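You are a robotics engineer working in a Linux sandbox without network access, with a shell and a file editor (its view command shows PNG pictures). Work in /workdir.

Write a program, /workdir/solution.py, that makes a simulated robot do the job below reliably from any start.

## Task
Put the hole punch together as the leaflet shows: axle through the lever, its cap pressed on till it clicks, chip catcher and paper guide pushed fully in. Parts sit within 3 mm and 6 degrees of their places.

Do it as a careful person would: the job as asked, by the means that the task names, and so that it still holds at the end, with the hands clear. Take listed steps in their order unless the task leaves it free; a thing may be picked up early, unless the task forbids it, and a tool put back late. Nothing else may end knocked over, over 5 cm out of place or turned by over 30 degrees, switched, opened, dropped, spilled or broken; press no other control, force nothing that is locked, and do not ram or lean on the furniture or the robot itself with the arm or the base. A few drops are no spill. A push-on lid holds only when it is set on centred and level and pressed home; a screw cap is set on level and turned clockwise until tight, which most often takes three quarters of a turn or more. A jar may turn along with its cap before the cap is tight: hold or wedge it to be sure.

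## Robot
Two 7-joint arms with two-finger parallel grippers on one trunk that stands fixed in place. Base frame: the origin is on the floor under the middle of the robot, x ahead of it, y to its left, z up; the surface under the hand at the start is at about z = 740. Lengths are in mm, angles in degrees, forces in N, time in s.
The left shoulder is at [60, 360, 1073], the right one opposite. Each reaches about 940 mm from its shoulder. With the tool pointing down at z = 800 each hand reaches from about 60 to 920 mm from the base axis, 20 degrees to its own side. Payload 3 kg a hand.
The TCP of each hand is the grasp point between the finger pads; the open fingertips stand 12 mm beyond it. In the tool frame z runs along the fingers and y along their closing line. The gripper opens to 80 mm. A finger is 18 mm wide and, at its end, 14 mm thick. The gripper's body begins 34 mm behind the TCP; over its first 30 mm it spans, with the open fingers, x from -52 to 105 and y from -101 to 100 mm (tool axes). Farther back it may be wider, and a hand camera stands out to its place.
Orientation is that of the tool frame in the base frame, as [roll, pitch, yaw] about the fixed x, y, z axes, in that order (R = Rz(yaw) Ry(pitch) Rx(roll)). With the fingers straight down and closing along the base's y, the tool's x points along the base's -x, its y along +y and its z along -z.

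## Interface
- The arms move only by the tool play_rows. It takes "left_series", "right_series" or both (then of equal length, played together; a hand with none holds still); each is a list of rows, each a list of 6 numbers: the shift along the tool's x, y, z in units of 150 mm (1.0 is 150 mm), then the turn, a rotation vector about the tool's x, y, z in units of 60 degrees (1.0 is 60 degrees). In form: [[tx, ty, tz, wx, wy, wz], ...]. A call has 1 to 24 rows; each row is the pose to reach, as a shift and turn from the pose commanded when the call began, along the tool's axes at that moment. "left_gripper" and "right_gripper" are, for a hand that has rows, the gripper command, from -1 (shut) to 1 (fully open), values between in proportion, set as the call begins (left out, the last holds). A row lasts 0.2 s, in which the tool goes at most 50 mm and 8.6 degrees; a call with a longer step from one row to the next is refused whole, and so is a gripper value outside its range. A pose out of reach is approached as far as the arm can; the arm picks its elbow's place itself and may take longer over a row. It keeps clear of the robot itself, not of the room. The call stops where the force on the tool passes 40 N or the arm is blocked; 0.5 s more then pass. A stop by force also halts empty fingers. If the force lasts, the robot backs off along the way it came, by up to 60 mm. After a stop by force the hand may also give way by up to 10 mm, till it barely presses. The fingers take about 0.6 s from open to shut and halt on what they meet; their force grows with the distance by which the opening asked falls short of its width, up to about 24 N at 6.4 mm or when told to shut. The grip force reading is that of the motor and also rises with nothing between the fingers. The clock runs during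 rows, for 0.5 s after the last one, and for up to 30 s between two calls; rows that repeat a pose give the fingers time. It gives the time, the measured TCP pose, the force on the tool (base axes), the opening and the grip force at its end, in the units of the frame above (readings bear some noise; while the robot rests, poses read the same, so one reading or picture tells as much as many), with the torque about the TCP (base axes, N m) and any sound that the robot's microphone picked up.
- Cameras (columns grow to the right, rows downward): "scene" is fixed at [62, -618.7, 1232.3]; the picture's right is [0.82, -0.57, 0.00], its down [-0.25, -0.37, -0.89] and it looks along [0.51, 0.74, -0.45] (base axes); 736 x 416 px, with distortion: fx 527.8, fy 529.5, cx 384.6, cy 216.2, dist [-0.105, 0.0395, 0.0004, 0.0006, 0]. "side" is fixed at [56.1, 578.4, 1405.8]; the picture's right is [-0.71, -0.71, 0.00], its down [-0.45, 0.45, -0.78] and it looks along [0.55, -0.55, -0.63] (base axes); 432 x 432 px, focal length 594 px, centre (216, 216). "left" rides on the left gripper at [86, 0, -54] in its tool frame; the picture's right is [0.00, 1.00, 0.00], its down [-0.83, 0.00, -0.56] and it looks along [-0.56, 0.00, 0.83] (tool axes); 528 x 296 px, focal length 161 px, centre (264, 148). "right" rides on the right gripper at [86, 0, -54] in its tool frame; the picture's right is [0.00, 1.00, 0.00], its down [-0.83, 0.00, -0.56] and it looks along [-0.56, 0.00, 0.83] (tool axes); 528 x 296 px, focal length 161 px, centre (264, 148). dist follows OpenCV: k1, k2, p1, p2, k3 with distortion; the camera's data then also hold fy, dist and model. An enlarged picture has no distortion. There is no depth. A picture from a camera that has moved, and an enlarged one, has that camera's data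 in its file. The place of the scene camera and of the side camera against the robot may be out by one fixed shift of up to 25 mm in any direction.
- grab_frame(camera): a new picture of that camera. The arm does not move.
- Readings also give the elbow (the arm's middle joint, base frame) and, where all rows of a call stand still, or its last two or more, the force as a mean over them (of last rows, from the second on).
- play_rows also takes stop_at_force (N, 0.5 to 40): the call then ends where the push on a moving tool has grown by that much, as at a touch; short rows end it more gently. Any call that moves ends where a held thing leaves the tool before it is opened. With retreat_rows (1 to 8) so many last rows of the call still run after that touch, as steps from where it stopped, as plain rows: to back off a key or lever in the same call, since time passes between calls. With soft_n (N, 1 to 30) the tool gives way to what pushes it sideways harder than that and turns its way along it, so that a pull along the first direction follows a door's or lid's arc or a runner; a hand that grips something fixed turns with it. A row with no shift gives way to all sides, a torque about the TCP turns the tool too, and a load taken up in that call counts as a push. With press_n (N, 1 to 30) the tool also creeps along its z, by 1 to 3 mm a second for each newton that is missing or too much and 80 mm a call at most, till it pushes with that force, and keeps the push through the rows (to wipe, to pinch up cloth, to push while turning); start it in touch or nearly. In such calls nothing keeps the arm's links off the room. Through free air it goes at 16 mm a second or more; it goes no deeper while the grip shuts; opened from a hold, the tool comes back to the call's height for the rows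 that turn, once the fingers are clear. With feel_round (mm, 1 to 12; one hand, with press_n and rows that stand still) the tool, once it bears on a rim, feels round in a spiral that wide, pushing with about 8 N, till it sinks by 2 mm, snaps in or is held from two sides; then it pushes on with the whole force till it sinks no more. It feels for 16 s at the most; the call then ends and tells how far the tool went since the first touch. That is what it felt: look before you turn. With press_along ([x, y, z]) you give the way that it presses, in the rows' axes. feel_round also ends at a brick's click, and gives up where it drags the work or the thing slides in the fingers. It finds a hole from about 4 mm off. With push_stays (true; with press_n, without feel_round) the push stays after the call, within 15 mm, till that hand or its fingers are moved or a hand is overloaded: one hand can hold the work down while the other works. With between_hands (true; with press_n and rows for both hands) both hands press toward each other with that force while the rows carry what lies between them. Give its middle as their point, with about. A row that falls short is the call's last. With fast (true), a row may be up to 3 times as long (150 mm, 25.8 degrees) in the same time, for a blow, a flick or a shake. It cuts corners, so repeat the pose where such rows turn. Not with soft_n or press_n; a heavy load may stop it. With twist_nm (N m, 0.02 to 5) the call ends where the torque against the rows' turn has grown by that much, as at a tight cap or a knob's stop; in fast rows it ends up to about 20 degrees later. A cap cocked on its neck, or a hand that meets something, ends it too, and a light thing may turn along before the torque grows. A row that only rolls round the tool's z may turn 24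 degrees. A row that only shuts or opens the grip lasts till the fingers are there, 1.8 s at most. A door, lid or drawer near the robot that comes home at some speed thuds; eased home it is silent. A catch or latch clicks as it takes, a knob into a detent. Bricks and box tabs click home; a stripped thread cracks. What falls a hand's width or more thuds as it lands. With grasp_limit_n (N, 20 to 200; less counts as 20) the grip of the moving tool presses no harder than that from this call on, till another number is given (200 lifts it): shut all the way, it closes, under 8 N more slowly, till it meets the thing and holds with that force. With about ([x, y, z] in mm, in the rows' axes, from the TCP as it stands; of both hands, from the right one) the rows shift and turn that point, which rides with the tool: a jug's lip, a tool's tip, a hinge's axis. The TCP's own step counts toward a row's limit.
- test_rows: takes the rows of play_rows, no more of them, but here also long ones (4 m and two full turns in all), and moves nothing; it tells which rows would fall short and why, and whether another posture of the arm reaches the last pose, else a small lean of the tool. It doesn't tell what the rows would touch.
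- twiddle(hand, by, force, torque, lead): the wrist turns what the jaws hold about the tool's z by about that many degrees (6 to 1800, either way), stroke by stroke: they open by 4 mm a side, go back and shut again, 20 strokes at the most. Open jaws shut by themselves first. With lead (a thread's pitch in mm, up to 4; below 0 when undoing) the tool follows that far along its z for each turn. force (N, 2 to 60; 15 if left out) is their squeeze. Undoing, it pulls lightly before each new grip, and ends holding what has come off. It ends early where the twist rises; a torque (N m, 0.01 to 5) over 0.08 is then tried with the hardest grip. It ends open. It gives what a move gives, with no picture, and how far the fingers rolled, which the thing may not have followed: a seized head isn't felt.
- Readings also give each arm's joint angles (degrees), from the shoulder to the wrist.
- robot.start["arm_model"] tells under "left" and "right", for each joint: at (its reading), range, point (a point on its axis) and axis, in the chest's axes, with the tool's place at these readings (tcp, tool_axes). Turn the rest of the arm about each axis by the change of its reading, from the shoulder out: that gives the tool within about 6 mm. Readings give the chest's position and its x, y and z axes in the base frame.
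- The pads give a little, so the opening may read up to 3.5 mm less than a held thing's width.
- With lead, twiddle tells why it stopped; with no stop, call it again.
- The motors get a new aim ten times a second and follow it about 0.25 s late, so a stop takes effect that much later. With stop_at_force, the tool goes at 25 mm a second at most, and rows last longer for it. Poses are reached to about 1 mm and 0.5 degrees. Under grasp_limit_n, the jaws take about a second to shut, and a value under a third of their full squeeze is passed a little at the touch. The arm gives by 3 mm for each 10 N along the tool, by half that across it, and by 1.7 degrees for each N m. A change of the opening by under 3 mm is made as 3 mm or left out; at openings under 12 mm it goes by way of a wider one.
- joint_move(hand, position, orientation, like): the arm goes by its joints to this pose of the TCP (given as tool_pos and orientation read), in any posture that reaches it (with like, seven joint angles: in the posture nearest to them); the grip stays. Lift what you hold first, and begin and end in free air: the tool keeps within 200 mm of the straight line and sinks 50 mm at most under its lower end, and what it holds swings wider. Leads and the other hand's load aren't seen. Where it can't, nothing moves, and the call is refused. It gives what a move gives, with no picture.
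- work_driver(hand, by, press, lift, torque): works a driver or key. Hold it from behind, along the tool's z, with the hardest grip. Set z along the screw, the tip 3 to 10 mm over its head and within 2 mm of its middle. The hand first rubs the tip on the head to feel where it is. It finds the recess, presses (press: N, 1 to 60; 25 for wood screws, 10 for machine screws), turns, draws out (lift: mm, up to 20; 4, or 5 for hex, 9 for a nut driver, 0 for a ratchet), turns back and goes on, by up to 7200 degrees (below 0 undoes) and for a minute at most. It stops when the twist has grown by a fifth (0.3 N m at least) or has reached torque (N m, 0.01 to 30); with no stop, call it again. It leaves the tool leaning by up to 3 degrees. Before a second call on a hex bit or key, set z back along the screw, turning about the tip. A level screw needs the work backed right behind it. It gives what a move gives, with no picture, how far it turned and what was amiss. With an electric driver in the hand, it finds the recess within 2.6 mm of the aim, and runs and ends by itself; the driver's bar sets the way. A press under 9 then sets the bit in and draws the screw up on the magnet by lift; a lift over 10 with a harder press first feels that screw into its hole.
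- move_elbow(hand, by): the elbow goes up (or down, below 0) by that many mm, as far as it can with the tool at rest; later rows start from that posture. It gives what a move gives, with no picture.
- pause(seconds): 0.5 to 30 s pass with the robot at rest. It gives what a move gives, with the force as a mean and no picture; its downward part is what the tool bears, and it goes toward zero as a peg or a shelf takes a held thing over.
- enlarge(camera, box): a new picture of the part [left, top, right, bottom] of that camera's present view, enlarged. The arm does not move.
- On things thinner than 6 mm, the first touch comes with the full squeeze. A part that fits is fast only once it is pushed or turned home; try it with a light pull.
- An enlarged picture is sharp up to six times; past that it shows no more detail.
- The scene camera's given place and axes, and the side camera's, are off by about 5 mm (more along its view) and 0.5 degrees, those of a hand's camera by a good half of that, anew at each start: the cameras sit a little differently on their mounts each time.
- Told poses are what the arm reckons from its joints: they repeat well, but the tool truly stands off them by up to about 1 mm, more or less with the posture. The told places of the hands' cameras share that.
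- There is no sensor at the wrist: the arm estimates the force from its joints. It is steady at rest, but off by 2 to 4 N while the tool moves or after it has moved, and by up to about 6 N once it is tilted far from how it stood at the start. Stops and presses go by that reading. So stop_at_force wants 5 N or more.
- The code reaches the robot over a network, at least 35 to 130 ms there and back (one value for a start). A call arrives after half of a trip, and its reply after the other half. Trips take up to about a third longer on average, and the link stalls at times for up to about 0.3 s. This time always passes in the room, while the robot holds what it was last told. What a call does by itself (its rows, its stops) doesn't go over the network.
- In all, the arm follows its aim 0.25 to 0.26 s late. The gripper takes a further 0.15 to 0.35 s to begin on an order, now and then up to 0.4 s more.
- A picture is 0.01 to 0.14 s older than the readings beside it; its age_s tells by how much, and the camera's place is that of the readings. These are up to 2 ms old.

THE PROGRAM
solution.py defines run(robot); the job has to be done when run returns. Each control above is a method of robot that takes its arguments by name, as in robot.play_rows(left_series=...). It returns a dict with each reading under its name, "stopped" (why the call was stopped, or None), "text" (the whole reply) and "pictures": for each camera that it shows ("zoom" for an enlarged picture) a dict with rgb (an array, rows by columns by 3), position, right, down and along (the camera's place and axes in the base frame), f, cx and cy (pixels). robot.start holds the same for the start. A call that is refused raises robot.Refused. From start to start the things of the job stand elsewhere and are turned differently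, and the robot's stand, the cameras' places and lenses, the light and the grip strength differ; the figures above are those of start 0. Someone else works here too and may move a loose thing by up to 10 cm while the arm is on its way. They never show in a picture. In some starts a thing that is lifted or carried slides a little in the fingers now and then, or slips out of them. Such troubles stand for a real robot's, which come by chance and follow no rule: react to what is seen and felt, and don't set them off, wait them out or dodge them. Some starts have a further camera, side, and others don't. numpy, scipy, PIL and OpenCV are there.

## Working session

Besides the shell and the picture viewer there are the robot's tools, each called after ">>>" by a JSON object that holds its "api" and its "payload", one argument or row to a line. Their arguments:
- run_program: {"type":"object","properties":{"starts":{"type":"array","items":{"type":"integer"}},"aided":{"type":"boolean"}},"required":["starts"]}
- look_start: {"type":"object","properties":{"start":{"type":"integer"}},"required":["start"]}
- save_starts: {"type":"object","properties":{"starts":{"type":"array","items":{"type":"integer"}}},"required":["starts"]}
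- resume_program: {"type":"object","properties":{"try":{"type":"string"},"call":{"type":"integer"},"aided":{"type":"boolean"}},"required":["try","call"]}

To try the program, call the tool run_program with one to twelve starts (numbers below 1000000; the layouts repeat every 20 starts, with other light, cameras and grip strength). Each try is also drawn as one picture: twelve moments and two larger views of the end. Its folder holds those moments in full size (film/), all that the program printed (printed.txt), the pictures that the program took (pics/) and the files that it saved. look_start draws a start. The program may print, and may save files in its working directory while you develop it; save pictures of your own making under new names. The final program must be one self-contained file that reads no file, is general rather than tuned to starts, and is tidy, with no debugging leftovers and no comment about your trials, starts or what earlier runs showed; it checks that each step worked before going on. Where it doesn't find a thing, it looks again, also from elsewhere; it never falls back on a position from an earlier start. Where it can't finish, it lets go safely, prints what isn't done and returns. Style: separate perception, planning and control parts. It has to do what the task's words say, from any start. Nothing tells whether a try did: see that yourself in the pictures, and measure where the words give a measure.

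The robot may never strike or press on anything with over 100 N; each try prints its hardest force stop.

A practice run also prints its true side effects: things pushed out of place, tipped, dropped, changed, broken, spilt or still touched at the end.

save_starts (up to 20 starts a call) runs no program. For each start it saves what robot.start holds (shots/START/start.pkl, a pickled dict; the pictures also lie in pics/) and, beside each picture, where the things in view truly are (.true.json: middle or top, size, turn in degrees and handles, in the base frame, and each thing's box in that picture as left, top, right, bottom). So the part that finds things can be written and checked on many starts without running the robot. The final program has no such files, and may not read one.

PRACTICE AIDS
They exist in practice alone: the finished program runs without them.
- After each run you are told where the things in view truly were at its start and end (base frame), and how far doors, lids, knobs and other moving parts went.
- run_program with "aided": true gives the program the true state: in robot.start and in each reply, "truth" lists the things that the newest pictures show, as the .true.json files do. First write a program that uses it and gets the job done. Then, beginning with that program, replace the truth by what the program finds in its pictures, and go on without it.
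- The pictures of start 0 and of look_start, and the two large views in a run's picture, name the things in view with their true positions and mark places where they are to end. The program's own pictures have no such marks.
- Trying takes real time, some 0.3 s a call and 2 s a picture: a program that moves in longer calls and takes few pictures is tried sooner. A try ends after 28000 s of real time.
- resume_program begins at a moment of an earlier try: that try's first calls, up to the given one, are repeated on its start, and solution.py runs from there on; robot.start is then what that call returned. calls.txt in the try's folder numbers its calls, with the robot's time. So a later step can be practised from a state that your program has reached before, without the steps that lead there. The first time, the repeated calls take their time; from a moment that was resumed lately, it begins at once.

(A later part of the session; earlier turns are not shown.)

```bash
cd /workdir/dev; cat src/34_grasps.py src/40_arm.py
```

```text
# ======================================================================================================================
# Planning: grasps and transfers
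# ======================================================================================================================

# The lines on which the pads can bear, the best first: a frame at the line's middle whose y is the closing line, the
# line's length, and the part's width there.
GRIPS = {
    "spring": [(pose((10, 0, 0)), 20, 13.7), (pose((10, 0, 0)) @ turn(Z, 90), 10, 20)],
    "pin": [(pose((43.1, 0, 0)), 9.8, 15.7)],
    "lever": [(pose((x, 0, z)) @ turn(Y, -15), 18, width) for x, z, width in ((67, 8.7, 34), (82, 12.6, 34), (116, 22.4, 36.6))],
    "axle": [(pose((140.2, 0, 0)), 14.3, 17.9)],
    "cap": [(pose((8.4, 0, 0)), 16.8, 17.8)],
    "catcher": [(pose((123, 0, 14)), 15.8, 30.4)],
    "guide": [(pose((137.4, 0, 15)), 12.8, 21.4)],
}
SLACK = 11.0
COST = operator.attrgetter("cost")


class Seat:
    """Where a part belongs on the frame, and how it gets there.

    It is lined up at each of the `stages`, distances from home of which at most two leave it clear of the frame, and
    may be let go as far as `short` from home. `brace` is where the other hand's fingertips hold the frame against the
    push of `force` newtons, and their opening. `feints` (distance, x, y, roll) take it past one wall at a time.
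    """

    def __init__(self, place, way, stages, hands=("left", "right"), short=0, brace=None, force=0, span=0, feints=()):
        self.pose, self.way, self.stages, self.hands = place, way, stages, hands
        self.short, self.brace, self.force, self.span, self.feints = short, brace, force, span, feints

    def mouth(self, side):
        """Where the part enters the frame; of a seat that spans the frame, the end on this side."""
        return self.before(self.stages[:2][-1])[:3, 3] + side * self.span * (Y - Z / 3)

    def before(self, distance):
        return shifted(self.pose, -distance * self.way)

    def path(self, start, end):
        """The poses by which a part goes from one distance to a smaller one."""
        return [shifted(self.before(distance), (x, y, 0)) @ turn(X, roll)
                for distance, x, y, roll in self.feints if start > distance > end] + [self.before(end)]

    def offsets(self, place):
        """How far a part at a pose on the frame is from home along the way, and how far beside the way."""
        offset = (self.pose - place)[:3, 3]
        return offset @ self.way, np.linalg.norm(np.cross(offset, self.way))


PAST_CHEEKS = [(33, 0, -1.2, 4), (26.5, 0, -1.2, 4), (26.5, 0, 2.3, 4), (21, 0, 1.5, 0)]
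INTO_CRADLE = [(9, -1.2, 0, 0), (4.3, -1.2, 0, 0), (4.3, 1.2, 0, 0), (1.5, 1.2, 0, 0)]
SEATS = {
    "spring": [Seat(pose((15, y, 44.6)) @ UPRIGHT, -Z, (20, 8, 0.5)) for y in (-40, 40)],
    "pin": [Seat(pose((15, y, 26.2)) @ UPRIGHT, -Z, (55, 43, 23, 0.5)) for y in (-40, 40)],
    "lever": [Seat(pose((57, 0, 79.1)) @ turn(Z, 180), -Z, (46, 34, 11, 0.3), span=50, feints=PAST_CHEEKS + INTO_CRADLE)],
    "axle": [Seat(pose((57, 72, 79.1)) @ turn(Z, -90), Y, (150, 138, 117), ("right",), 0, ((57, 61, 79), 18), 18)],
    "cap": [Seat(pose((57, 62, 78.6)) @ turn(Z, 90), -Y, (28,), ("left",), 0, ((57, -75.3, 79), 0), 30)],
    "catcher": [Seat(pose((15, 54.2, 4.4)) @ turn(Z, -90), Y, (132, 120, 101), ("right",), 45, ((6, 61, 15), 16), 27)],
    "guide": [Seat(pose((-43.4, -29.5, 4.4)) @ turn(Z, 90), -Y, (108, 96, 77), ("left",), 0, ((-45, -61, 15), 16), 27)],
}


def pad_insets(points):
    """How far points, given in the tool's frame, lie inside the rim of the finger pads."""
    return np.min([9 - np.abs(points[..., 0]), 12 - points[..., 2], points[..., 2] + 7], axis=0)


class Grasps:
    """Grasps of a part that differ only by a shift: a tool pose in the part's frame, the shifts, and their costs."""

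    SHIFTS = np.array([(x, 0, z) for x in range(-6, 11, 2) for z in range(11)], float)

    def __init__(self, kind, rank, angle, yaw):
        line, length, self.width = GRIPS[kind][rank]
        self.tool = line @ turn(Y, angle) @ hand_pose((0, 0, 0), yaw)
        self.shifts = self.SHIFTS * (1, 1, 1 if abs(angle) <= 90 else -1) @ line[:3, :3].T
        back, shifts = inverse(self.tool), (self.shifts @ self.tool[:3, :3])[:, None]
        self.contact = apply(line, np.outer(np.linspace(-0.5, 0.5, 21) * length, X))
        inset = pad_insets(apply(back, self.contact) - shifts)
        bearing = np.clip(inset / 4, 0, 1).mean(axis=1) * length
        self.costs = np.where(bearing > 2.5, 8 / np.maximum(bearing, 1), np.inf) - 0.01 * inset.max(axis=1) + 0.6 * rank
        skin = apply(back, SHAPES[kind].skin(7.0))
        for shape, margin in ((fingers_shape(round(self.width + 6)), 1), (SHAPES["palm"], 4), (SHAPES["camera"], 4)):
            near = skin[shape.distance(skin) < 20]
            if len(near):
                self.costs[shape.distance((near - shifts).reshape(-1, 3)).reshape(len(shifts), -1).min(axis=1) < margin] = np.inf


@functools.cache
def grasps_of(kind):
    angles = np.arange(-90, 91, 11.25) if kind in ROUND else np.arange(-180, 180, 15)
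    families = [Grasps(kind, rank, angle, yaw) for rank in range(len(GRIPS[kind])) for angle in angles for yaw in (0, 180)]
    return [family for family in families if np.isfinite(family.costs).any()]


def equivalents(kind, place):
    """The poses in which a part would look the same."""
    places = [levelled(kind, place) @ turn(X, spin) for spin in range(0, 360, 18)] if kind in ROUND else [place]
    return places + [end_for_end(kind, p) for p in places] * (kind == "spring")


def rate_holds(arm, terrain, kind, places, approach=STILL):
    """For every grasp, the cost of holding the part at the best of these places, and which place that is.

    The hand also has to fit at the places moved by each shift of the approach.
    """
    families = grasps_of(kind)
    table = np.full((len(places), len(families), len(Grasps.SHIFTS)), np.inf)
    least = np.full(len(families), np.inf)
    tools = np.array(places)[:, None] @ np.array([family.tool for family in families])
    chosen = np.argwhere((tools[..., 2, 2] < -0.35) & (np.abs(tools[..., 2, 1]) < 0.4))
    if len(chosen):
        candidates = tools[tuple(chosen.T)]
        costs = reach_costs(arm, candidates, terrain) + 2 * np.abs(candidates[:, 2, 1])
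        for (i, j), cost in zip(chosen[costs.argsort()], np.sort(costs)):
            if cost < least[j] + 0.1:
                usable = np.isfinite(families[j].costs)
                shifts = families[j].shifts[usable] @ places[i][:3, :3].T
                table[i, j, usable] = cost + np.max([terrain.hand_costs(
                    shifted(tools[i, j], back), families[j].width + SLACK, shifts) for back in approach], axis=0)
                least[j] = table[:, j].min()
    return table.min(axis=0), table.argmin(axis=0)


@dataclasses.dataclass
class Transfer:
    """How an arm takes a part from its origin to a goal, with the tool at `grasp` in the part's frame.

    The fingers meet the part at `width`, along the points of `contact`, and may turn it until they are at `narrowest`.
    """

    arm: object
    cost: float
    width: float
    narrowest: float
    grasp: np.ndarray
    origin: np.ndarray
    goal: np.ndarray = None
    seat: Seat = None
    short: float = 0.0
    contact: np.ndarray = None


def best_transfer(arm, kind, origins, goals, takes, gives, seat=None, short=0.0):
    """An arm's best way of taking a part from one of its equivalent poses to one of several others."""
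    families = grasps_of(kind)
    costs = np.array([family.costs for family in families]) + takes[0] + gives[0]
    best = np.unravel_index(costs.argmin(), costs.shape)
    family = families[best[0]]
    return Transfer(arm, costs[best], family.width, family.width - 4.5, shifted(family.tool, family.shifts[best[1]]),
                    origins[takes[1][best]], goals[gives[1][best]], seat, short, family.contact)


def pinches(points):
    """Where the fingers can close on a small part whose skin is given in the tool's axes: TCPs, width and costs."""
    for x in np.arange(points[:, 0].min(), points[:, 0].max() + 1, 4):
        band = points[np.abs(points[:, 0] - x) < 8]
        low, high = band[:, 1].min(), band[:, 1].max()
        contacts = np.array([band[np.abs(band[:, 1] - side) < 0.7].mean(axis=0) for side in (low, high)])
        skew = np.linalg.norm((contacts[0] - contacts[1])[::2]) / (high - low)
        inset = 9 - np.abs(contacts[:, 0] - x).max()
        depths = np.array([-2.0, 0, 1.5, 3, 5][0 if high - low > 13 and skew < 0.1 else 2:])
        if skew < 0.5 and high - low < 80 - SLACK:
            tcps = np.array([(x, (low + high) / 2, contacts[:, 2].max() + depth - 12) for depth in depths])
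            yield tcps, high - low, 5 * skew + 2 / inset + 1.2 * np.maximum(3 - depths, 0) ** 1.3 / 2


def plan_pinch(arms, terrain, thing):
    """A makeshift grasp that does for lifting a small part out of a tight place, or None."""
    skin = apply(thing.pose, thing.shape.skin(1.5))
    tools = np.array([hand_pose(thing.middle + 8 * Z, yaw, tilt) @ turn(X, roll)
                      for yaw in range(0, 360, 15) for tilt in (-40, -25, -12, 0, 12, 25, 40) for roll in (-14, 0, 14)])
    reach = np.array([reach_costs(arm, tools, terrain) for arm in arms]) + 4 * np.abs(tools[:, 2, 1])
    best, least = None, np.inf
    for i in reach.min(axis=0).argsort():
        rotation, effort = tools[i, :3, :3], reach[:, i].min()
        for tcps, width, costs in pinches(skin @ rotation) if effort < least else ():
            if effort + costs.min() < least:
                tcps = tcps @ rotation.T
                costs = effort + costs + terrain.hand_costs(pose(tcps[0], rotation), width + SLACK, tcps - tcps[0])
                if costs.min() < least:
                    least, grasp = costs.min(), inverse(thing.pose) @ pose(tcps[costs.argmin()], rotation)
                    best = Transfer(arms[reach[:, i].argmin()], least, width, 2.0, grasp, thing.pose)
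    return best


def resting_poses(scene, terrain, kind):
    """Free places at which a part can be put down to be gripped anew."""
    shape = SHAPES[kind]
    postures = [turn(Z, heading) for heading in range(0, 360, 45)] + [UPRIGHT] * (kind in ("spring", "cap"))
    for spot in terrain.flat_spots(shape.extent + 30, scene.board[:2, 3] * (1, 0.5) - (130, 0), 3):
        for posture in postures:
            yield scene.settle(kind, pose(spot) @ posture @ pose(-shape.middle), 10 * (kind in ("pin", "axle", "lever")))


def plan_transfer(scene, arms, thing, seats):
    """How to take a part to a free seat, or else to a place from which it can go there next."""
    kind, terrain = thing.kind, Terrain(scene, [thing])
    origins = equivalents(kind, thing.pose)
    takes = {arm: rate_holds(arm, terrain, kind, origins) for arm in arms}
    endings = []
    for seat, arm in itertools.product(seats, arms):
        for short in {seat.short, seat.short / 2, 0} if arm.hand in seat.hands else ():
            goals = equivalents(kind, scene.frame @ seat.before(short))
            approach = np.outer(np.arange(0, seat.stages[0] - short + 15, 16), -scene.frame[:3, :3] @ seat.way)
            costs, which = rate_holds(arm, terrain, kind, goals, approach if seat.brace else STILL)
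            endings.append((arm, goals, (costs + short / 100, which), seat, short))

    def onward(places, holds):
        return min((best_transfer(arm, kind, places, goals, holds[arm], *rest) for arm, goals, *rest in endings), key=COST)

    best = onward(origins, takes)
    least = best.cost - 2.5
    for place in resting_poses(scene, terrain, kind) if best.cost > 5 else ():
        places = equivalents(kind, place)
        holds = {arm: rate_holds(arm, terrain, kind, places) for arm in arms}
        first = min((best_transfer(arm, kind, origins, places, takes[arm], holds[arm]) for arm in arms), key=COST)
        cost = 0.5 * first.cost + onward(places, holds).cost
        if cost < least:
            best, least = first, cost
    if best.cost > 6 and kind in SMALL:
        best = min(best, plan_pinch(arms, terrain, thing) or best, key=COST)
    return best if np.isfinite(best.cost) else None


def plan_rest(scene, arm, kind):
    """The tool pose at which an arm can best put down what it holds."""
    terrain = Terrain(scene)
    places = [alike for place in resting_poses(scene, terrain, kind) for alike in equivalents(kind, place)]
    tools = np.array(places) @ inverse(arm.load.pose)
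    tools = tools[tools[:, 2, 2] < min(-0.35, tools[:, 2, 2].min() + 0.1)]
    costs = reach_costs(arm, tools, terrain) + 2 * np.abs(tools[:, 2, 1])
    costs += np.minimum([terrain.hand_costs(tool, arm.opening + SLACK)[0] for tool in tools], 10)
    return tools[costs.argmin()]


def tool_for(kind, grip, goal, tool):
    """The tool pose that brings a part, held at `grip`, to a goal; a round part spins as little as can be from `tool`."""
    if kind in ROUND:
        held = tool @ grip
        if kind == "spring" and held[:3, 0] @ goal[:3, 0] < 0:
            goal = end_for_end(kind, goal)
        swing = turn(np.cross(held[:3, 0], goal[:3, 0]), angle_between(held[:3, 0], goal[:3, 0]))
        goal = pose(goal[:3, 3], swing[:3, :3] @ held[:3, :3])
    return goal @ inverse(grip)


# ======================================================================================================================
# Control: one arm
# ======================================================================================================================

ROWS = 24
RELIEF = 0.12


class Setback(Exception):
    """Something did not go as planned."""


class Arm:
    """An arm with its gripper and camera.

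    `load` is the body that it holds, `way_out` the pose by which it leaves, and `shunned` are poses that it did not reach.
    """

    def __init__(self, robot, hand):
        self.robot, self.hand = robot, hand
        self.side = 1 if hand == "left" else -1
        self.kinematics = Kinematics(robot.start, hand)
        self.home = hand_pose((430, self.side * 440, 1100), -self.side * 25, -15)
        self.parked = self.kinematics.postures(self.home[None])[0][0]
        self.mount, self.station, self.shunned = MOUNT, object(), []
        self.load = self.way_out = self.other = None
        self.read(robot.start)

    def read(self, reply):
        rotation = Rotation.from_euler("xyz", reply[self.hand + "_orientation"], degrees=True).as_matrix()
        self.tool = pose(reply[self.hand + "_tool_pos"], rotation)
        self.angles = np.array(reply[self.hand + "_joint angles"], float)
        self.opening = reply[self.hand + "_gripper_width"]
        self.force = np.array(reply[self.hand + "_force"], float)

    def call(self, control, **arguments):
        """Runs one of the robot's controls; returns why it was stopped, if it was."""
        try:
            self.reply = control(**arguments)
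        except self.robot.Refused as refusal:
            raise Setback(f"a move was refused: {refusal}") from refusal
        for arm in (self, self.other):
            arm.read(self.reply)
        return self.reply["stopped"]

    def series(self, poses):
        return {self.hand + "_series": [(as_six(inverse(self.tool) @ p) / np.repeat([150, 60], 3)).tolist() for p in poses]}

    def play(self, poses, **options):
        """Moves through poses, as far as the arm keeps up with them; returns why it was stopped, if it was."""
        for first in range(0, len(poses), ROWS):
            distance, angle = gap(self.tool, poses[first])
            if distance > 49.5 or angle > 8.5:
                break
            stopped = self.call(self.robot.play_rows, **self.series(poses[first:first + ROWS]), **options)
            if stopped:
                return stopped
        return None

    def press(self, shift, other_shift, force):
        """Moves both hands at once, until one of them pushes with the force; tells whether there was a click."""
        def move(shares, shifts, **options):
            for arm, offset in zip((self, self.other), shifts):
                options |= arm.series([shifted(arm.tool, share * offset) for share in shares])
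            return self.call(self.robot.play_rows, **options)

        stopped = move(np.arange(1, ROWS + 1) / ROWS, (shift, other_shift), stop_at_force=force)
        clicked = self.clicked()
        if not stopped:
            move((0.5, 1), (RELIEF * self.force, RELIEF * self.other.force))
        return clicked or self.clicked()

    def clicked(self):
        return any(sound in str(self.reply.get("heard")) for sound in ("snap", "click"))

    def line(self, target, step=30.0, **options):
        return self.play(between(self.tool, target, step, step / 4) + [target], **options)

    def shift(self, offset, step=30.0, **options):
        return self.line(shifted(self.tool, offset), step, **options)

    def reach(self, target, step=10.0, **options):
        """Moves straight to a pose nearby and takes up what is left of the way."""
        stopped = self.line(target, step, **options)
        for _ in range(2):
            distance, angle = gap(self.tool, target)
            if not stopped and distance + 2 * angle > 0.6:
                stopped = self.line(target, step, **options)
        return stopped

    def withdraw(self):
        """Backs out of a tight place, if it is in one."""
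        way_out, self.way_out = self.way_out, None
        if way_out is not None:
            self.line(way_out, 8)

    def raise_elbow(self):
        """Brings the elbow back up if it has swung far to one side."""
        for _ in range(3):
            if 45 < abs(self.angles[2]) < 135 and abs(self.angles[1]) > 20:
                self.call(self.robot.move_elbow, hand=self.hand, by=300)

    def straighten(self):
        """At home, takes up the usual posture again."""
        angles = Rotation.from_matrix(self.home[:3, :3]).as_euler("xyz", degrees=True)
        self.call(self.robot.joint_move, hand=self.hand, position=self.home[:3, 3].tolist(),
                  orientation=angles.tolist(), like=self.parked.tolist())

    def jaws(self, opening):
        self.play([self.tool] * 3, **{self.hand + "_gripper": float(np.clip(opening / 40 - 1, -1, 1))})

    def balls(self):
        return self.kinematics.balls(self.angles, self.load)

    def solids(self):
        """The hand's shapes and poses, with its load."""
        opening = round(self.opening)
        return [(fingers_shape(opening), self.tool), (SHAPES["palm"], self.tool)] + (
            [(self.load.shape, self.tool @ self.load.pose)] if self.load else [])

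    def enlargement(self, centre, zoom):
        half = np.round(WIDE_SIZE / zoom / 2)
        centre = np.round(np.clip(centre, half, WIDE_SIZE - half))
        box = [int(v) for v in np.r_[centre - half, centre + half]]
        return self.robot.enlarge(camera=self.hand, box=box)["pictures"]["zoom"]

    def mosaic(self, rows):
        """One sharp picture from a pair of enlargements at each of these rows of the camera's view."""
        return stitch([self.enlargement((column, row), 4) for row in rows for column in (204, 324)])

    def framing(self, points):
        """The middle and the zoom of the largest enlargement that shows these points."""
        local = apply(inverse(self.tool @ self.mount), points)
        pixels = np.clip(WIDE_SIZE / 2 + WIDE_FOCAL * local[:, :2] / np.maximum(local[:, 2:], 20), 0, WIDE_SIZE)
        zoom = np.min(WIDE_SIZE / (np.ptp(pixels, axis=0) + 4))
        return (pixels.min(axis=0) + pixels.max(axis=0)) / 2, np.clip(zoom, 1.2, 6)

    def view(self, picture, blockers=()):
        tools = {arm.hand: arm.tool for arm in (self, self.other)}
        blockers = list(blockers) + self.solids() + self.other.solids() + [(SHAPES["camera"], self.other.tool)]
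        return View(picture, self.tool @ self.mount, tools, self.station, blockers)

    def wide_view(self):
        return self.view(self.robot.grab_frame(camera=self.hand)["pictures"][self.hand])

    def calibrate(self):
        """Finds the camera's true pose on the tool from pictures of the fingers."""
        shots = []
        for opening, zoom in ((14, 4.0), (80, 2.3)):
            self.jaws(opening)
            self.play([self.tool] * 3)
            shots.append((View(self.enlargement((264, 218), zoom), np.eye(4)), self.opening))
        self.mount = fit_mount(shots)
```

```bash
cd /workdir/dev; cat src/20_edges.py
```

```text
# ======================================================================================================================
# Perception: pictures and the fitting of shapes to their edges
# ======================================================================================================================

CHANCE = 0.2
DRIFT, STEADY = np.repeat([1.0, 0.15], 3), np.repeat([0.2, 0.1], 3)


def sample(image, pixels):
    """The image's values at a two-dimensional array of pixels."""
    return cv2.remap(image, pixels.astype(np.float32), None, cv2.INTER_LINEAR, borderMode=cv2.BORDER_REPLICATE)


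def tint(name, rgb):
    """Whether colours, balanced so that the table is grey, are of the named kind."""
    red, green, blue = np.moveaxis(rgb + 0.04, -1, 0)
    if name == "red":
        return (red > 1.7 * green) & (red > 1.7 * blue)
    if name == "gold":
        return (blue < 0.56 * green) & (green > 0.66 * red)
    if name == "blue":
        return (blue > 1.45 * red) & (blue > 1.15 * green)
    if name == "teal":
        return (green > 1.45 * red) & (blue < 1.15 * green)
    if name == "steel":
        return (red < 1.35 * blue) & (green < 1.25 * blue)
    plain = np.abs(np.log(red / blue)) + np.abs(np.log(green ** 2 / red / blue)) < 0.42
    return plain & (green < 0.62) if name == "black" else plain


def grain(rgb):
    """How the grain of a picture grows with its brightness."""
    return np.sqrt(rgb.mean(axis=-1) + 8) / 8


def edge_field(rgb):
    """Each pixel's edge as a complex number: its strength (0 to 1), and twice the angle of its normal."""
    slopes = np.gradient(rgb, axis=1) + 1j * np.gradient(rgb, axis=0)
    doubled = (slopes ** 2).sum(axis=2) / grain(rgb) ** 2
    size = np.abs(doubled).astype(np.float32)
    field = doubled / (cv2.dilate(size, np.ones((3, 3))) + max(20 * np.median(size), 6))
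    return (cv2.GaussianBlur(np.dstack([field.real, field.imag]), (0, 0), 0.7) @ (1, 1j)).astype(np.complex64)


def hidden(points, eye, blockers, own=None):
    """Whether any of the shapes, other than the points' own, lies between each point and the eye."""
    result = np.zeros(len(points), bool)
    rays = unit(points - eye)
    for shape, place in blockers:
        middle = apply(place, shape.middle) - eye
        near = np.flatnonzero(np.linalg.norm(np.cross(rays, middle), axis=1) < shape.extent)
        if shape is not own and len(near):
            back = inverse(place)
            result[near] |= shape.hides(apply(back, points[near]), apply(back, eye))
    return result


class Layer:
    """An image in which edges are sought."""

    def __init__(self, rgb):
        self.rgb, self.fields = rgb, {}
        self.smooth = cv2.GaussianBlur(rgb, (0, 0), 0.8)
        slope = np.linalg.norm(cv2.blur(self.smooth[:, 2:] - self.smooth[:, :-2], (1, 5)), axis=2) / 2
        self.noise = max(float(np.percentile(slope / grain(self.smooth[:, 1:-1]), 40)), 0.3)

    def edges(self, shrink):
        """The edge field of the picture made smaller by a whole factor."""
        if shrink not in self.fields:
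            height, width = np.array(self.rgb.shape[:2]) // shrink
            small = cv2.resize(self.rgb[:height * shrink, :width * shrink], (width, height), interpolation=cv2.INTER_AREA)
            self.fields[shrink] = edge_field(cv2.GaussianBlur(small, (0, 0), 0.8))
        return self.fields[shrink]

    def edges_near(self, pixels, normals, reach, stride):
        """Offsets and strengths (0 to 1) of the edges that cross each normal within a reach, at a stride of pixels."""
        if ("smooth", stride) not in self.fields:
            self.fields["smooth", stride] = cv2.GaussianBlur(self.rgb, (0, 0), 0.8 * stride)
        count = int(np.ceil(reach / stride)) + 2
        steps = np.arange(-count, count + 1) * stride
        sideways = normals[:, None, ::-1] * (stride, -stride)
        lines = pixels[:, None] + normals[:, None] * steps[:, None]
        profile = sum(sample(self.fields["smooth", stride], lines + k * sideways) for k in (-2.4, -1.2, 0, 1.2, 2.4))
        slope = np.linalg.norm(profile[:, 2:] - profile[:, :-2], axis=2) / 10
        before, here, after = slope[:, :-2], slope[:, 1:-1], slope[:, 2:]
        peak = (here >= before) & (here > after)
        offsets = steps[2:-2] + np.where(peak, 0.5 * stride * (before - after) / np.minimum(before - 2 * here + after, -1e-6), 0)
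        contrast = np.maximum(here / self.noise / grain(profile[:, 2:-2] / 5) - 1.8, 0)
        return offsets, peak * contrast / (contrast + 3)


class View(Layer):
    """A picture, its camera, and the shapes that are known to stand in its way.

    `tools` holds both hands' poses at that time; pictures from one posture of an arm have the same `station`.
    """

    def __init__(self, picture, camera=None, tools=None, station=None, blockers=()):
        super().__init__(np.asarray(picture["rgb"], np.float32))
        self.camera, self.tools, self.station, self.blockers = camera, tools, station, blockers
        self.focal = picture["f"]
        self.centre = np.array([picture["cx"], picture["cy"]]) - 0.5
        self.size = np.array(self.rgb.shape[1::-1])

    @property
    def matte(self):
        """The picture without narrow gleams and with its brightness evened out, so that shadows fade and colours stay."""
        if "matte" not in self.fields:
            shade, disc = self.rgb.mean(axis=2), cv2.getStructuringElement(cv2.MORPH_ELLIPSE, (int(self.focal / 50) | 1,) * 2)
            dull = np.minimum(shade + 1, 1.1 * cv2.morphologyEx(cv2.GaussianBlur(shade, (0, 0), 0.7), cv2.MORPH_OPEN, disc) + 3)
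            self.fields["matte"] = Layer(self.rgb * (dull / (shade + 1) * (110 / (dull + 10)) ** 0.65)[..., None])
        return self.fields["matte"]

    def tinted(self, name):
        if name not in self.fields:
            self.fields[name] = cv2.blur(tint(name, self.smooth / self.grey).astype(np.float32), (3, 3))
        return self.fields[name]

    def pixels(self, local):
        return self.centre + self.focal * local[..., :2] / np.maximum(local[..., 2:], 1e-3)

    def project(self, points):
        return self.pixels(apply(inverse(self.camera), points))

    def holds(self, pixels, border=3):
        return np.all((pixels >= border) & (pixels <= self.size - 1 - border), axis=-1)

    def rays(self, pixels):
        flat = (np.asarray(pixels, float) - self.centre) / self.focal
        return unit(np.concatenate([flat, np.ones_like(flat[..., :1])], axis=-1) @ self.camera[:3, :3].T)

    def on_level(self, pixels, height):
        """Where the pixels' rays meet a horizontal plane."""
        rays, eye = self.rays(pixels), self.camera[:3, 3]
        return eye + rays * (height - eye[2]) / np.minimum(rays[..., 2:], -1e-3)

    def grey(self):
        """The colour that the most nearly neutral part of the picture has."""
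        pixels = self.smooth[::6, ::6].reshape(-1, 3) + 1
        cast = np.ptp(np.log(pixels), axis=1)
        return np.median(pixels[cast <= max(0.3, np.percentile(cast, 10))], axis=0)


class Outline:
    """The edge samples of a shape that a view shows."""

    def __init__(self, view, shape, relative):
        """`relative` is the shape's pose in the camera's frame."""
        self.view, self.layer = view, view.matte if shape.shiny else view
        self.shape, self.relative = shape, relative
        eye = inverse(relative)[:3, 3]
        points = shape.edge_points(eye)
        local = apply(relative, points)
        pixels = view.pixels(local)
        tangents = (view.pixels(local + 0.01 * shape.tangents @ relative[:3, :3].T) - pixels) / 0.01
        length = np.linalg.norm(tangents, axis=1) * local[:, 2] / view.focal
        chosen = np.flatnonzero(view.holds(pixels) & (local[:, 2] > 20) & (length > 0.25))
        chosen = chosen[~shape.hides(points[chosen], eye)]
        self.chosen = chosen[~hidden(apply(view.camera, local[chosen]), view.camera[:3, 3], view.blockers, shape)]
        self.points, self.pixels = points[self.chosen], pixels[self.chosen]
        self.normals = unit(tangents[self.chosen, ::-1] * (1, -1))
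        self.sharp = self.chosen < shape.sharp
        self.lengths = length[self.chosen] * shape.spacing
        self.scale = view.focal / (np.median(local[self.chosen, 2]) if len(self.chosen) else 200)

    def slide(self, radius, colour=None):
        """Slides the outline by up to so many mm: the most evidence for it, the share of it seen there, and the shift."""
        if len(self.chosen) < 5:
            return 0.0, 0.0, np.zeros(2)
        shrink = max(1, round(self.scale / 1.8))
        steps = np.arange(-int(radius * self.scale / shrink), int(radius * self.scale / shrink) + 1)
        shifts = np.array(list(itertools.product(steps, steps)))
        shares, length = self.edge_shares(self.pixels + shrink * shifts[:, None], shrink)
        if colour:
            filled, area = self.colour_shares(shifts * shrink, colour)
            shares = shares * np.minimum(1, filled / (0.45 if colour in ("grey", "steel") else 0.75))
            length = length + (0 if colour in ("grey", "steel") else 0.3 * area * filled)
        evidence = (shares - CHANCE) * length
        best = evidence.argmax()
        return evidence[best], shares[best], shifts[best] * shrink

    def colour_shares(self, shifts, colour):
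        """For each shift, the share of the shape's area that has the colour; and that area."""
        cell = max(2.0, self.shape.extent / 15)
        local = apply(self.relative, self.shape.skin(cell))
        pixels = self.view.pixels(local)
        blocked = hidden(apply(self.view.camera, local), self.view.camera[:3, 3], self.view.blockers, self.shape)
        pixels = pixels[self.view.holds(pixels) & ~blocked]
        pixels = pixels[np.unique(np.round(pixels / self.scale / cell) @ (1, 1j), return_index=True)[1]]
        if not len(pixels):
            return np.zeros(len(shifts)), 0.0
        pixels = pixels.mean(axis=0) + 0.92 * (pixels - pixels.mean(axis=0))
        return sample(self.view.tinted(colour), pixels + shifts[:, None]).mean(axis=1), len(pixels) * cell ** 2

    def edge_shares(self, pixels, shrink):
        """For each placing of the samples, the share of the outline that edges bear out; and the outline's length.

        Edges along and across the outline's main direction must both be there, so that a mere line counts little.
        """
        field = self.layer.edges(shrink)
        spots = np.clip((pixels + 0.5) / shrink, 0, np.array(field.shape[::-1]) - 1).astype(int)
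        apart = (self.pixels[:, None] - self.pixels) / self.scale
        twins = np.exp(-np.einsum("ijk,ik->ij", apart, self.normals) ** 2 - (apart ** 2).sum(axis=2) / 16)
        crowd = twins * (self.normals @ self.normals.T) ** 2 @ self.lengths / (4 * np.sqrt(np.pi))
        weights = self.lengths / np.maximum(crowd, 1)
        doubled = (self.normals @ (1, -1j)) ** 2
        lengthwise = (1 + np.cos(np.angle(doubled) - np.angle(weights @ doubled))) / 2
        support = (field[spots[..., 1], spots[..., 0]] * doubled).real
        shares = [np.maximum(support @ (weights * part), 0) / (weights @ part + 1) for part in (lengthwise, 1 - lengthwise)]
        length = weights @ np.where(self.sharp, 1, 0.4)
        return np.sqrt(shares[0] * shares[1]) * weights.sum() / max(length, 1e-6), length


class Sighting(Outline):
    """An outline with each sample matched to an edge of the picture."""

    def __init__(self, view, shape, relative, distance):
        """Edges are sought within the distance, in mm."""
        super().__init__(view, shape, relative)
        stride = max(1, round(2 * self.scale / shape.detail) / 2)
        self.reach = reach = max(distance * self.scale, 2.5 * stride)
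        self.offsets = self.strengths = np.zeros(0)
        if len(self.chosen):
            offsets, strengths = self.layer.edges_near(self.pixels, self.normals, reach, stride)
            best = np.argmax(strengths * np.exp(-0.5 * (offsets / (0.6 * reach)) ** 2), axis=1)[:, None]
            self.offsets = np.take_along_axis(offsets, best, 1)[:, 0]
            self.strengths = np.take_along_axis(strengths, best, 1)[:, 0] * self.sharp

    def misses(self, shape, relative):
        """How far, in pixels, the samples are from their edges with the shape at this pose."""
        points = shape.edge_points(inverse(relative)[:3, 3], self.chosen)
        moved = self.view.pixels(apply(relative, points)) - self.pixels
        return np.sum(moved * self.normals, axis=1) - self.offsets


def fit_edges(arrange, spreads, distances, start=None):
    """Finds the numbers that lay shapes onto the edges of pictures.

    `arrange(numbers)` lists (view, shape, pose in the camera's frame); `spreads` tell how far from zero each number
    is expected to be; `distances` are how far edges are sought in each round.
    """
    spreads = np.asarray(spreads, float)
    numbers = np.zeros(len(spreads)) if start is None else np.array(start, float)
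    for distance in distances:
        items = arrange(numbers)
        sightings = [Sighting(*item, distance) for item in items]
        misses = np.concatenate([-s.offsets for s in sightings])
        strengths = np.concatenate([s.strengths * s.shape.trust for s in sightings])
        reach = np.concatenate([np.full(len(s.offsets), s.reach) for s in sightings])
        columns = []
        for probe in np.eye(len(numbers)) * 0.01:
            moved = [s.misses(new[1], new[2]) if new[1] is not old[1] or np.any(new[2] != old[2]) else -s.offsets
                     for s, old, new in zip(sightings, items, arrange(numbers + probe))]
            columns.append((np.concatenate(moved) - misses) / 0.01)
        slopes = np.array(columns).T
        step = np.zeros(len(numbers))
        for scale in (0.8, 0.45, 0.3):
            weights = strengths / (1 + ((misses + slopes @ step) / (scale * reach)) ** 2) ** 2 / (0.7 + 0.35 * reach) ** 2
            normal = slopes.T @ (slopes * weights[:, None]) + np.diag(spreads ** -2.0)
            step = -np.linalg.solve(normal, slopes.T @ (weights * misses) + numbers / spreads ** 2)
        numbers = numbers + step
    return numbers


def grid(limits, steps):
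    axes = [np.arange(-int(limit / step), int(limit / step) + 1) * step for limit, step in zip(limits, steps)]
    return np.array(list(itertools.product(*axes)))


class Body:
    """A shape whose pose is sought; with a hand, the pose is relative to that hand's tool.

    The spreads tell how far it may be off along and about the axes of the base, at the shape's middle, or of the tool.
    """

    def __init__(self, shape, place, spreads, hand=None):
        self.shape, self.pose, self.spreads, self.hand = shape, place, spreads, hand

    def moved(self, six):
        pivot = np.zeros(3) if self.hand else apply(self.pose, self.shape.middle)
        return shifted(nudge(six) @ shifted(self.pose, -pivot), pivot)

    def carrier(self, view):
        """The frame in which the pose is given, as seen from the view's camera."""
        return inverse(view.camera) @ (view.tools[self.hand] if self.hand else np.eye(4))

    def outline(self, view):
        return Outline(view, self.shape, self.carrier(view) @ self.pose)

    def search(self, views, limits, steps, blur, doubt=0.05):
        """Tries a grid of poses, as `choose` does; `doubt` is the share of the evidence that is lost at each limit."""
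        sixes = grid(limits, steps)
        weights = np.exp(-doubt * np.sum((sixes / np.maximum(limits, 1)) ** 2, axis=1))
        return self.choose(views, np.array([self.moved(six) for six in sixes]), blur, weights)

    def choose(self, views, poses, blur, weights=1.0):
        """Moves to the best of the poses; edges count within about `blur` mm.

        Returns the three best that are well apart, each with the evidence for it.
        """
        evidence, found = np.zeros(len(poses)), []
        for view in views:
            outline = self.outline(view)
            if len(outline.chosen) >= 5:
                relative = self.carrier(view) @ poses
                pixels = view.pixels(outline.points @ relative[:, :3, :3].transpose(0, 2, 1) + relative[:, None, :3, 3])
                shares, length = outline.edge_shares(pixels, max(1, round(outline.scale * blur / 1.5)))
                evidence += shares * length
        evidence, corners = evidence * weights, poses[:, :3] @ np.insert(self.shape.corners[::3], 3, 1, axis=1).T
        while len(found) < 3 and evidence.max() >= 0:
            best = evidence.argmax()
            found.append((poses[best], evidence[best]))
            evidence[np.linalg.norm(corners - corners[best], axis=1).max(axis=1) < 3 * blur] = -1
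        self.pose = found[0][0]
        return found

    def has_slid(self, before, after):
        """Whether the edges on the body differ between two pictures from the camera of the hand that holds it."""
        points = apply(self.pose, self.shape.skin(max(1.0, self.shape.extent / 40)))
        for view in (before, after):
            local = apply(self.carrier(view), points)
            blocked = hidden(apply(view.camera, local), view.camera[:3, 3], view.blockers, self.shape)
            points = points[view.holds(view.pixels(local)) & ~blocked]
        if len(points) < 20:
            return True

        def edges(view, slide):
            local = apply(self.carrier(view) @ nudge(slide), points)
            shrink = max(1, round(view.focal / np.median(local[:, 2]) / 3))
            field = view.edges(shrink)
            return unit(sample(np.dstack([field.real, field.imag]), (view.pixels(local)[None] + 0.5) / shrink - 0.5).ravel())

        slides = [(x, 0, z, 0, swing, 0) for x, z, swing in itertools.product((0, -1.5, 1.5), (0, -1.5, 1.5), (0, -2, 2))]
        likeness = np.array([edges(after, slide) for slide in slides]) @ edges(before, slides[0])
        return likeness[0] < max(0.55, likeness.max() - 0.04)

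    def support(self, views):
        """The length of the outline that the pictures bear out, and the length that is in view."""
        outlines = [self.outline(view) for view in views]
        lengths = [outline.lengths.sum() for outline in outlines]
        return np.dot([outline.slide(0.6)[1] for outline in outlines], lengths), max(sum(lengths), 30)

    def share(self, views):
        """The share of the visible outline that the pictures bear out."""
        return operator.truediv(*self.support(views))


def register(views, body, trusted):
    """Shifts the body, and the camera of each station but the trusted one, until all views show it in one place."""
    outlines, views, shifts = [body.outline(view) for view in views], [copy.copy(view) for view in views], {}
    for station in {view.station for view in views}:
        best = max((outline for outline in outlines if outline.view.station == station), key=lambda o: o.lengths.sum())
        evidence, _, shift = best.slide(4.0)
        shifts[station] = (evidence > 5) * best.view.camera[:3, :2] @ shift / best.scale
    body.pose = shifted(body.pose, shifts[trusted])
    for view in views:
        view.camera = shifted(view.camera, shifts[trusted] - shifts[view.station])
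    return views


def refine(views, bodies, distances, trusted=None):
    """Fits bodies to pictures together, and returns the views with their cameras corrected.

    A camera's place is off a little with each posture of its arm; the trusted station is the reference.
    """
    stations = list(dict.fromkeys(view.station for view in views))
    carriers = [[body.carrier(view) for body in bodies] for view in views]

    def arrange(numbers):
        sixes = numbers.reshape(-1, 6)
        places = [body.moved(six) for body, six in zip(bodies, sixes)]
        drifts = dict(zip(stations, map(nudge, sixes[len(bodies):])))
        return [(view, body.shape, drifts[view.station] @ carrier @ place)
                for view, row in zip(views, carriers) for body, carrier, place in zip(bodies, row, places)]

    spreads = [body.spreads for body in bodies] + [STEADY if station == trusted else DRIFT for station in stations]
    sixes = fit_edges(arrange, np.concatenate(spreads), distances).reshape(-1, 6)
    for body, six in zip(bodies, sixes):
        body.pose = body.moved(six)
    views = [copy.copy(view) for view in views]
    for view in views:
        view.camera = view.camera @ inverse(nudge(sixes[len(bodies) + stations.index(view.station)]))
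    return views
```

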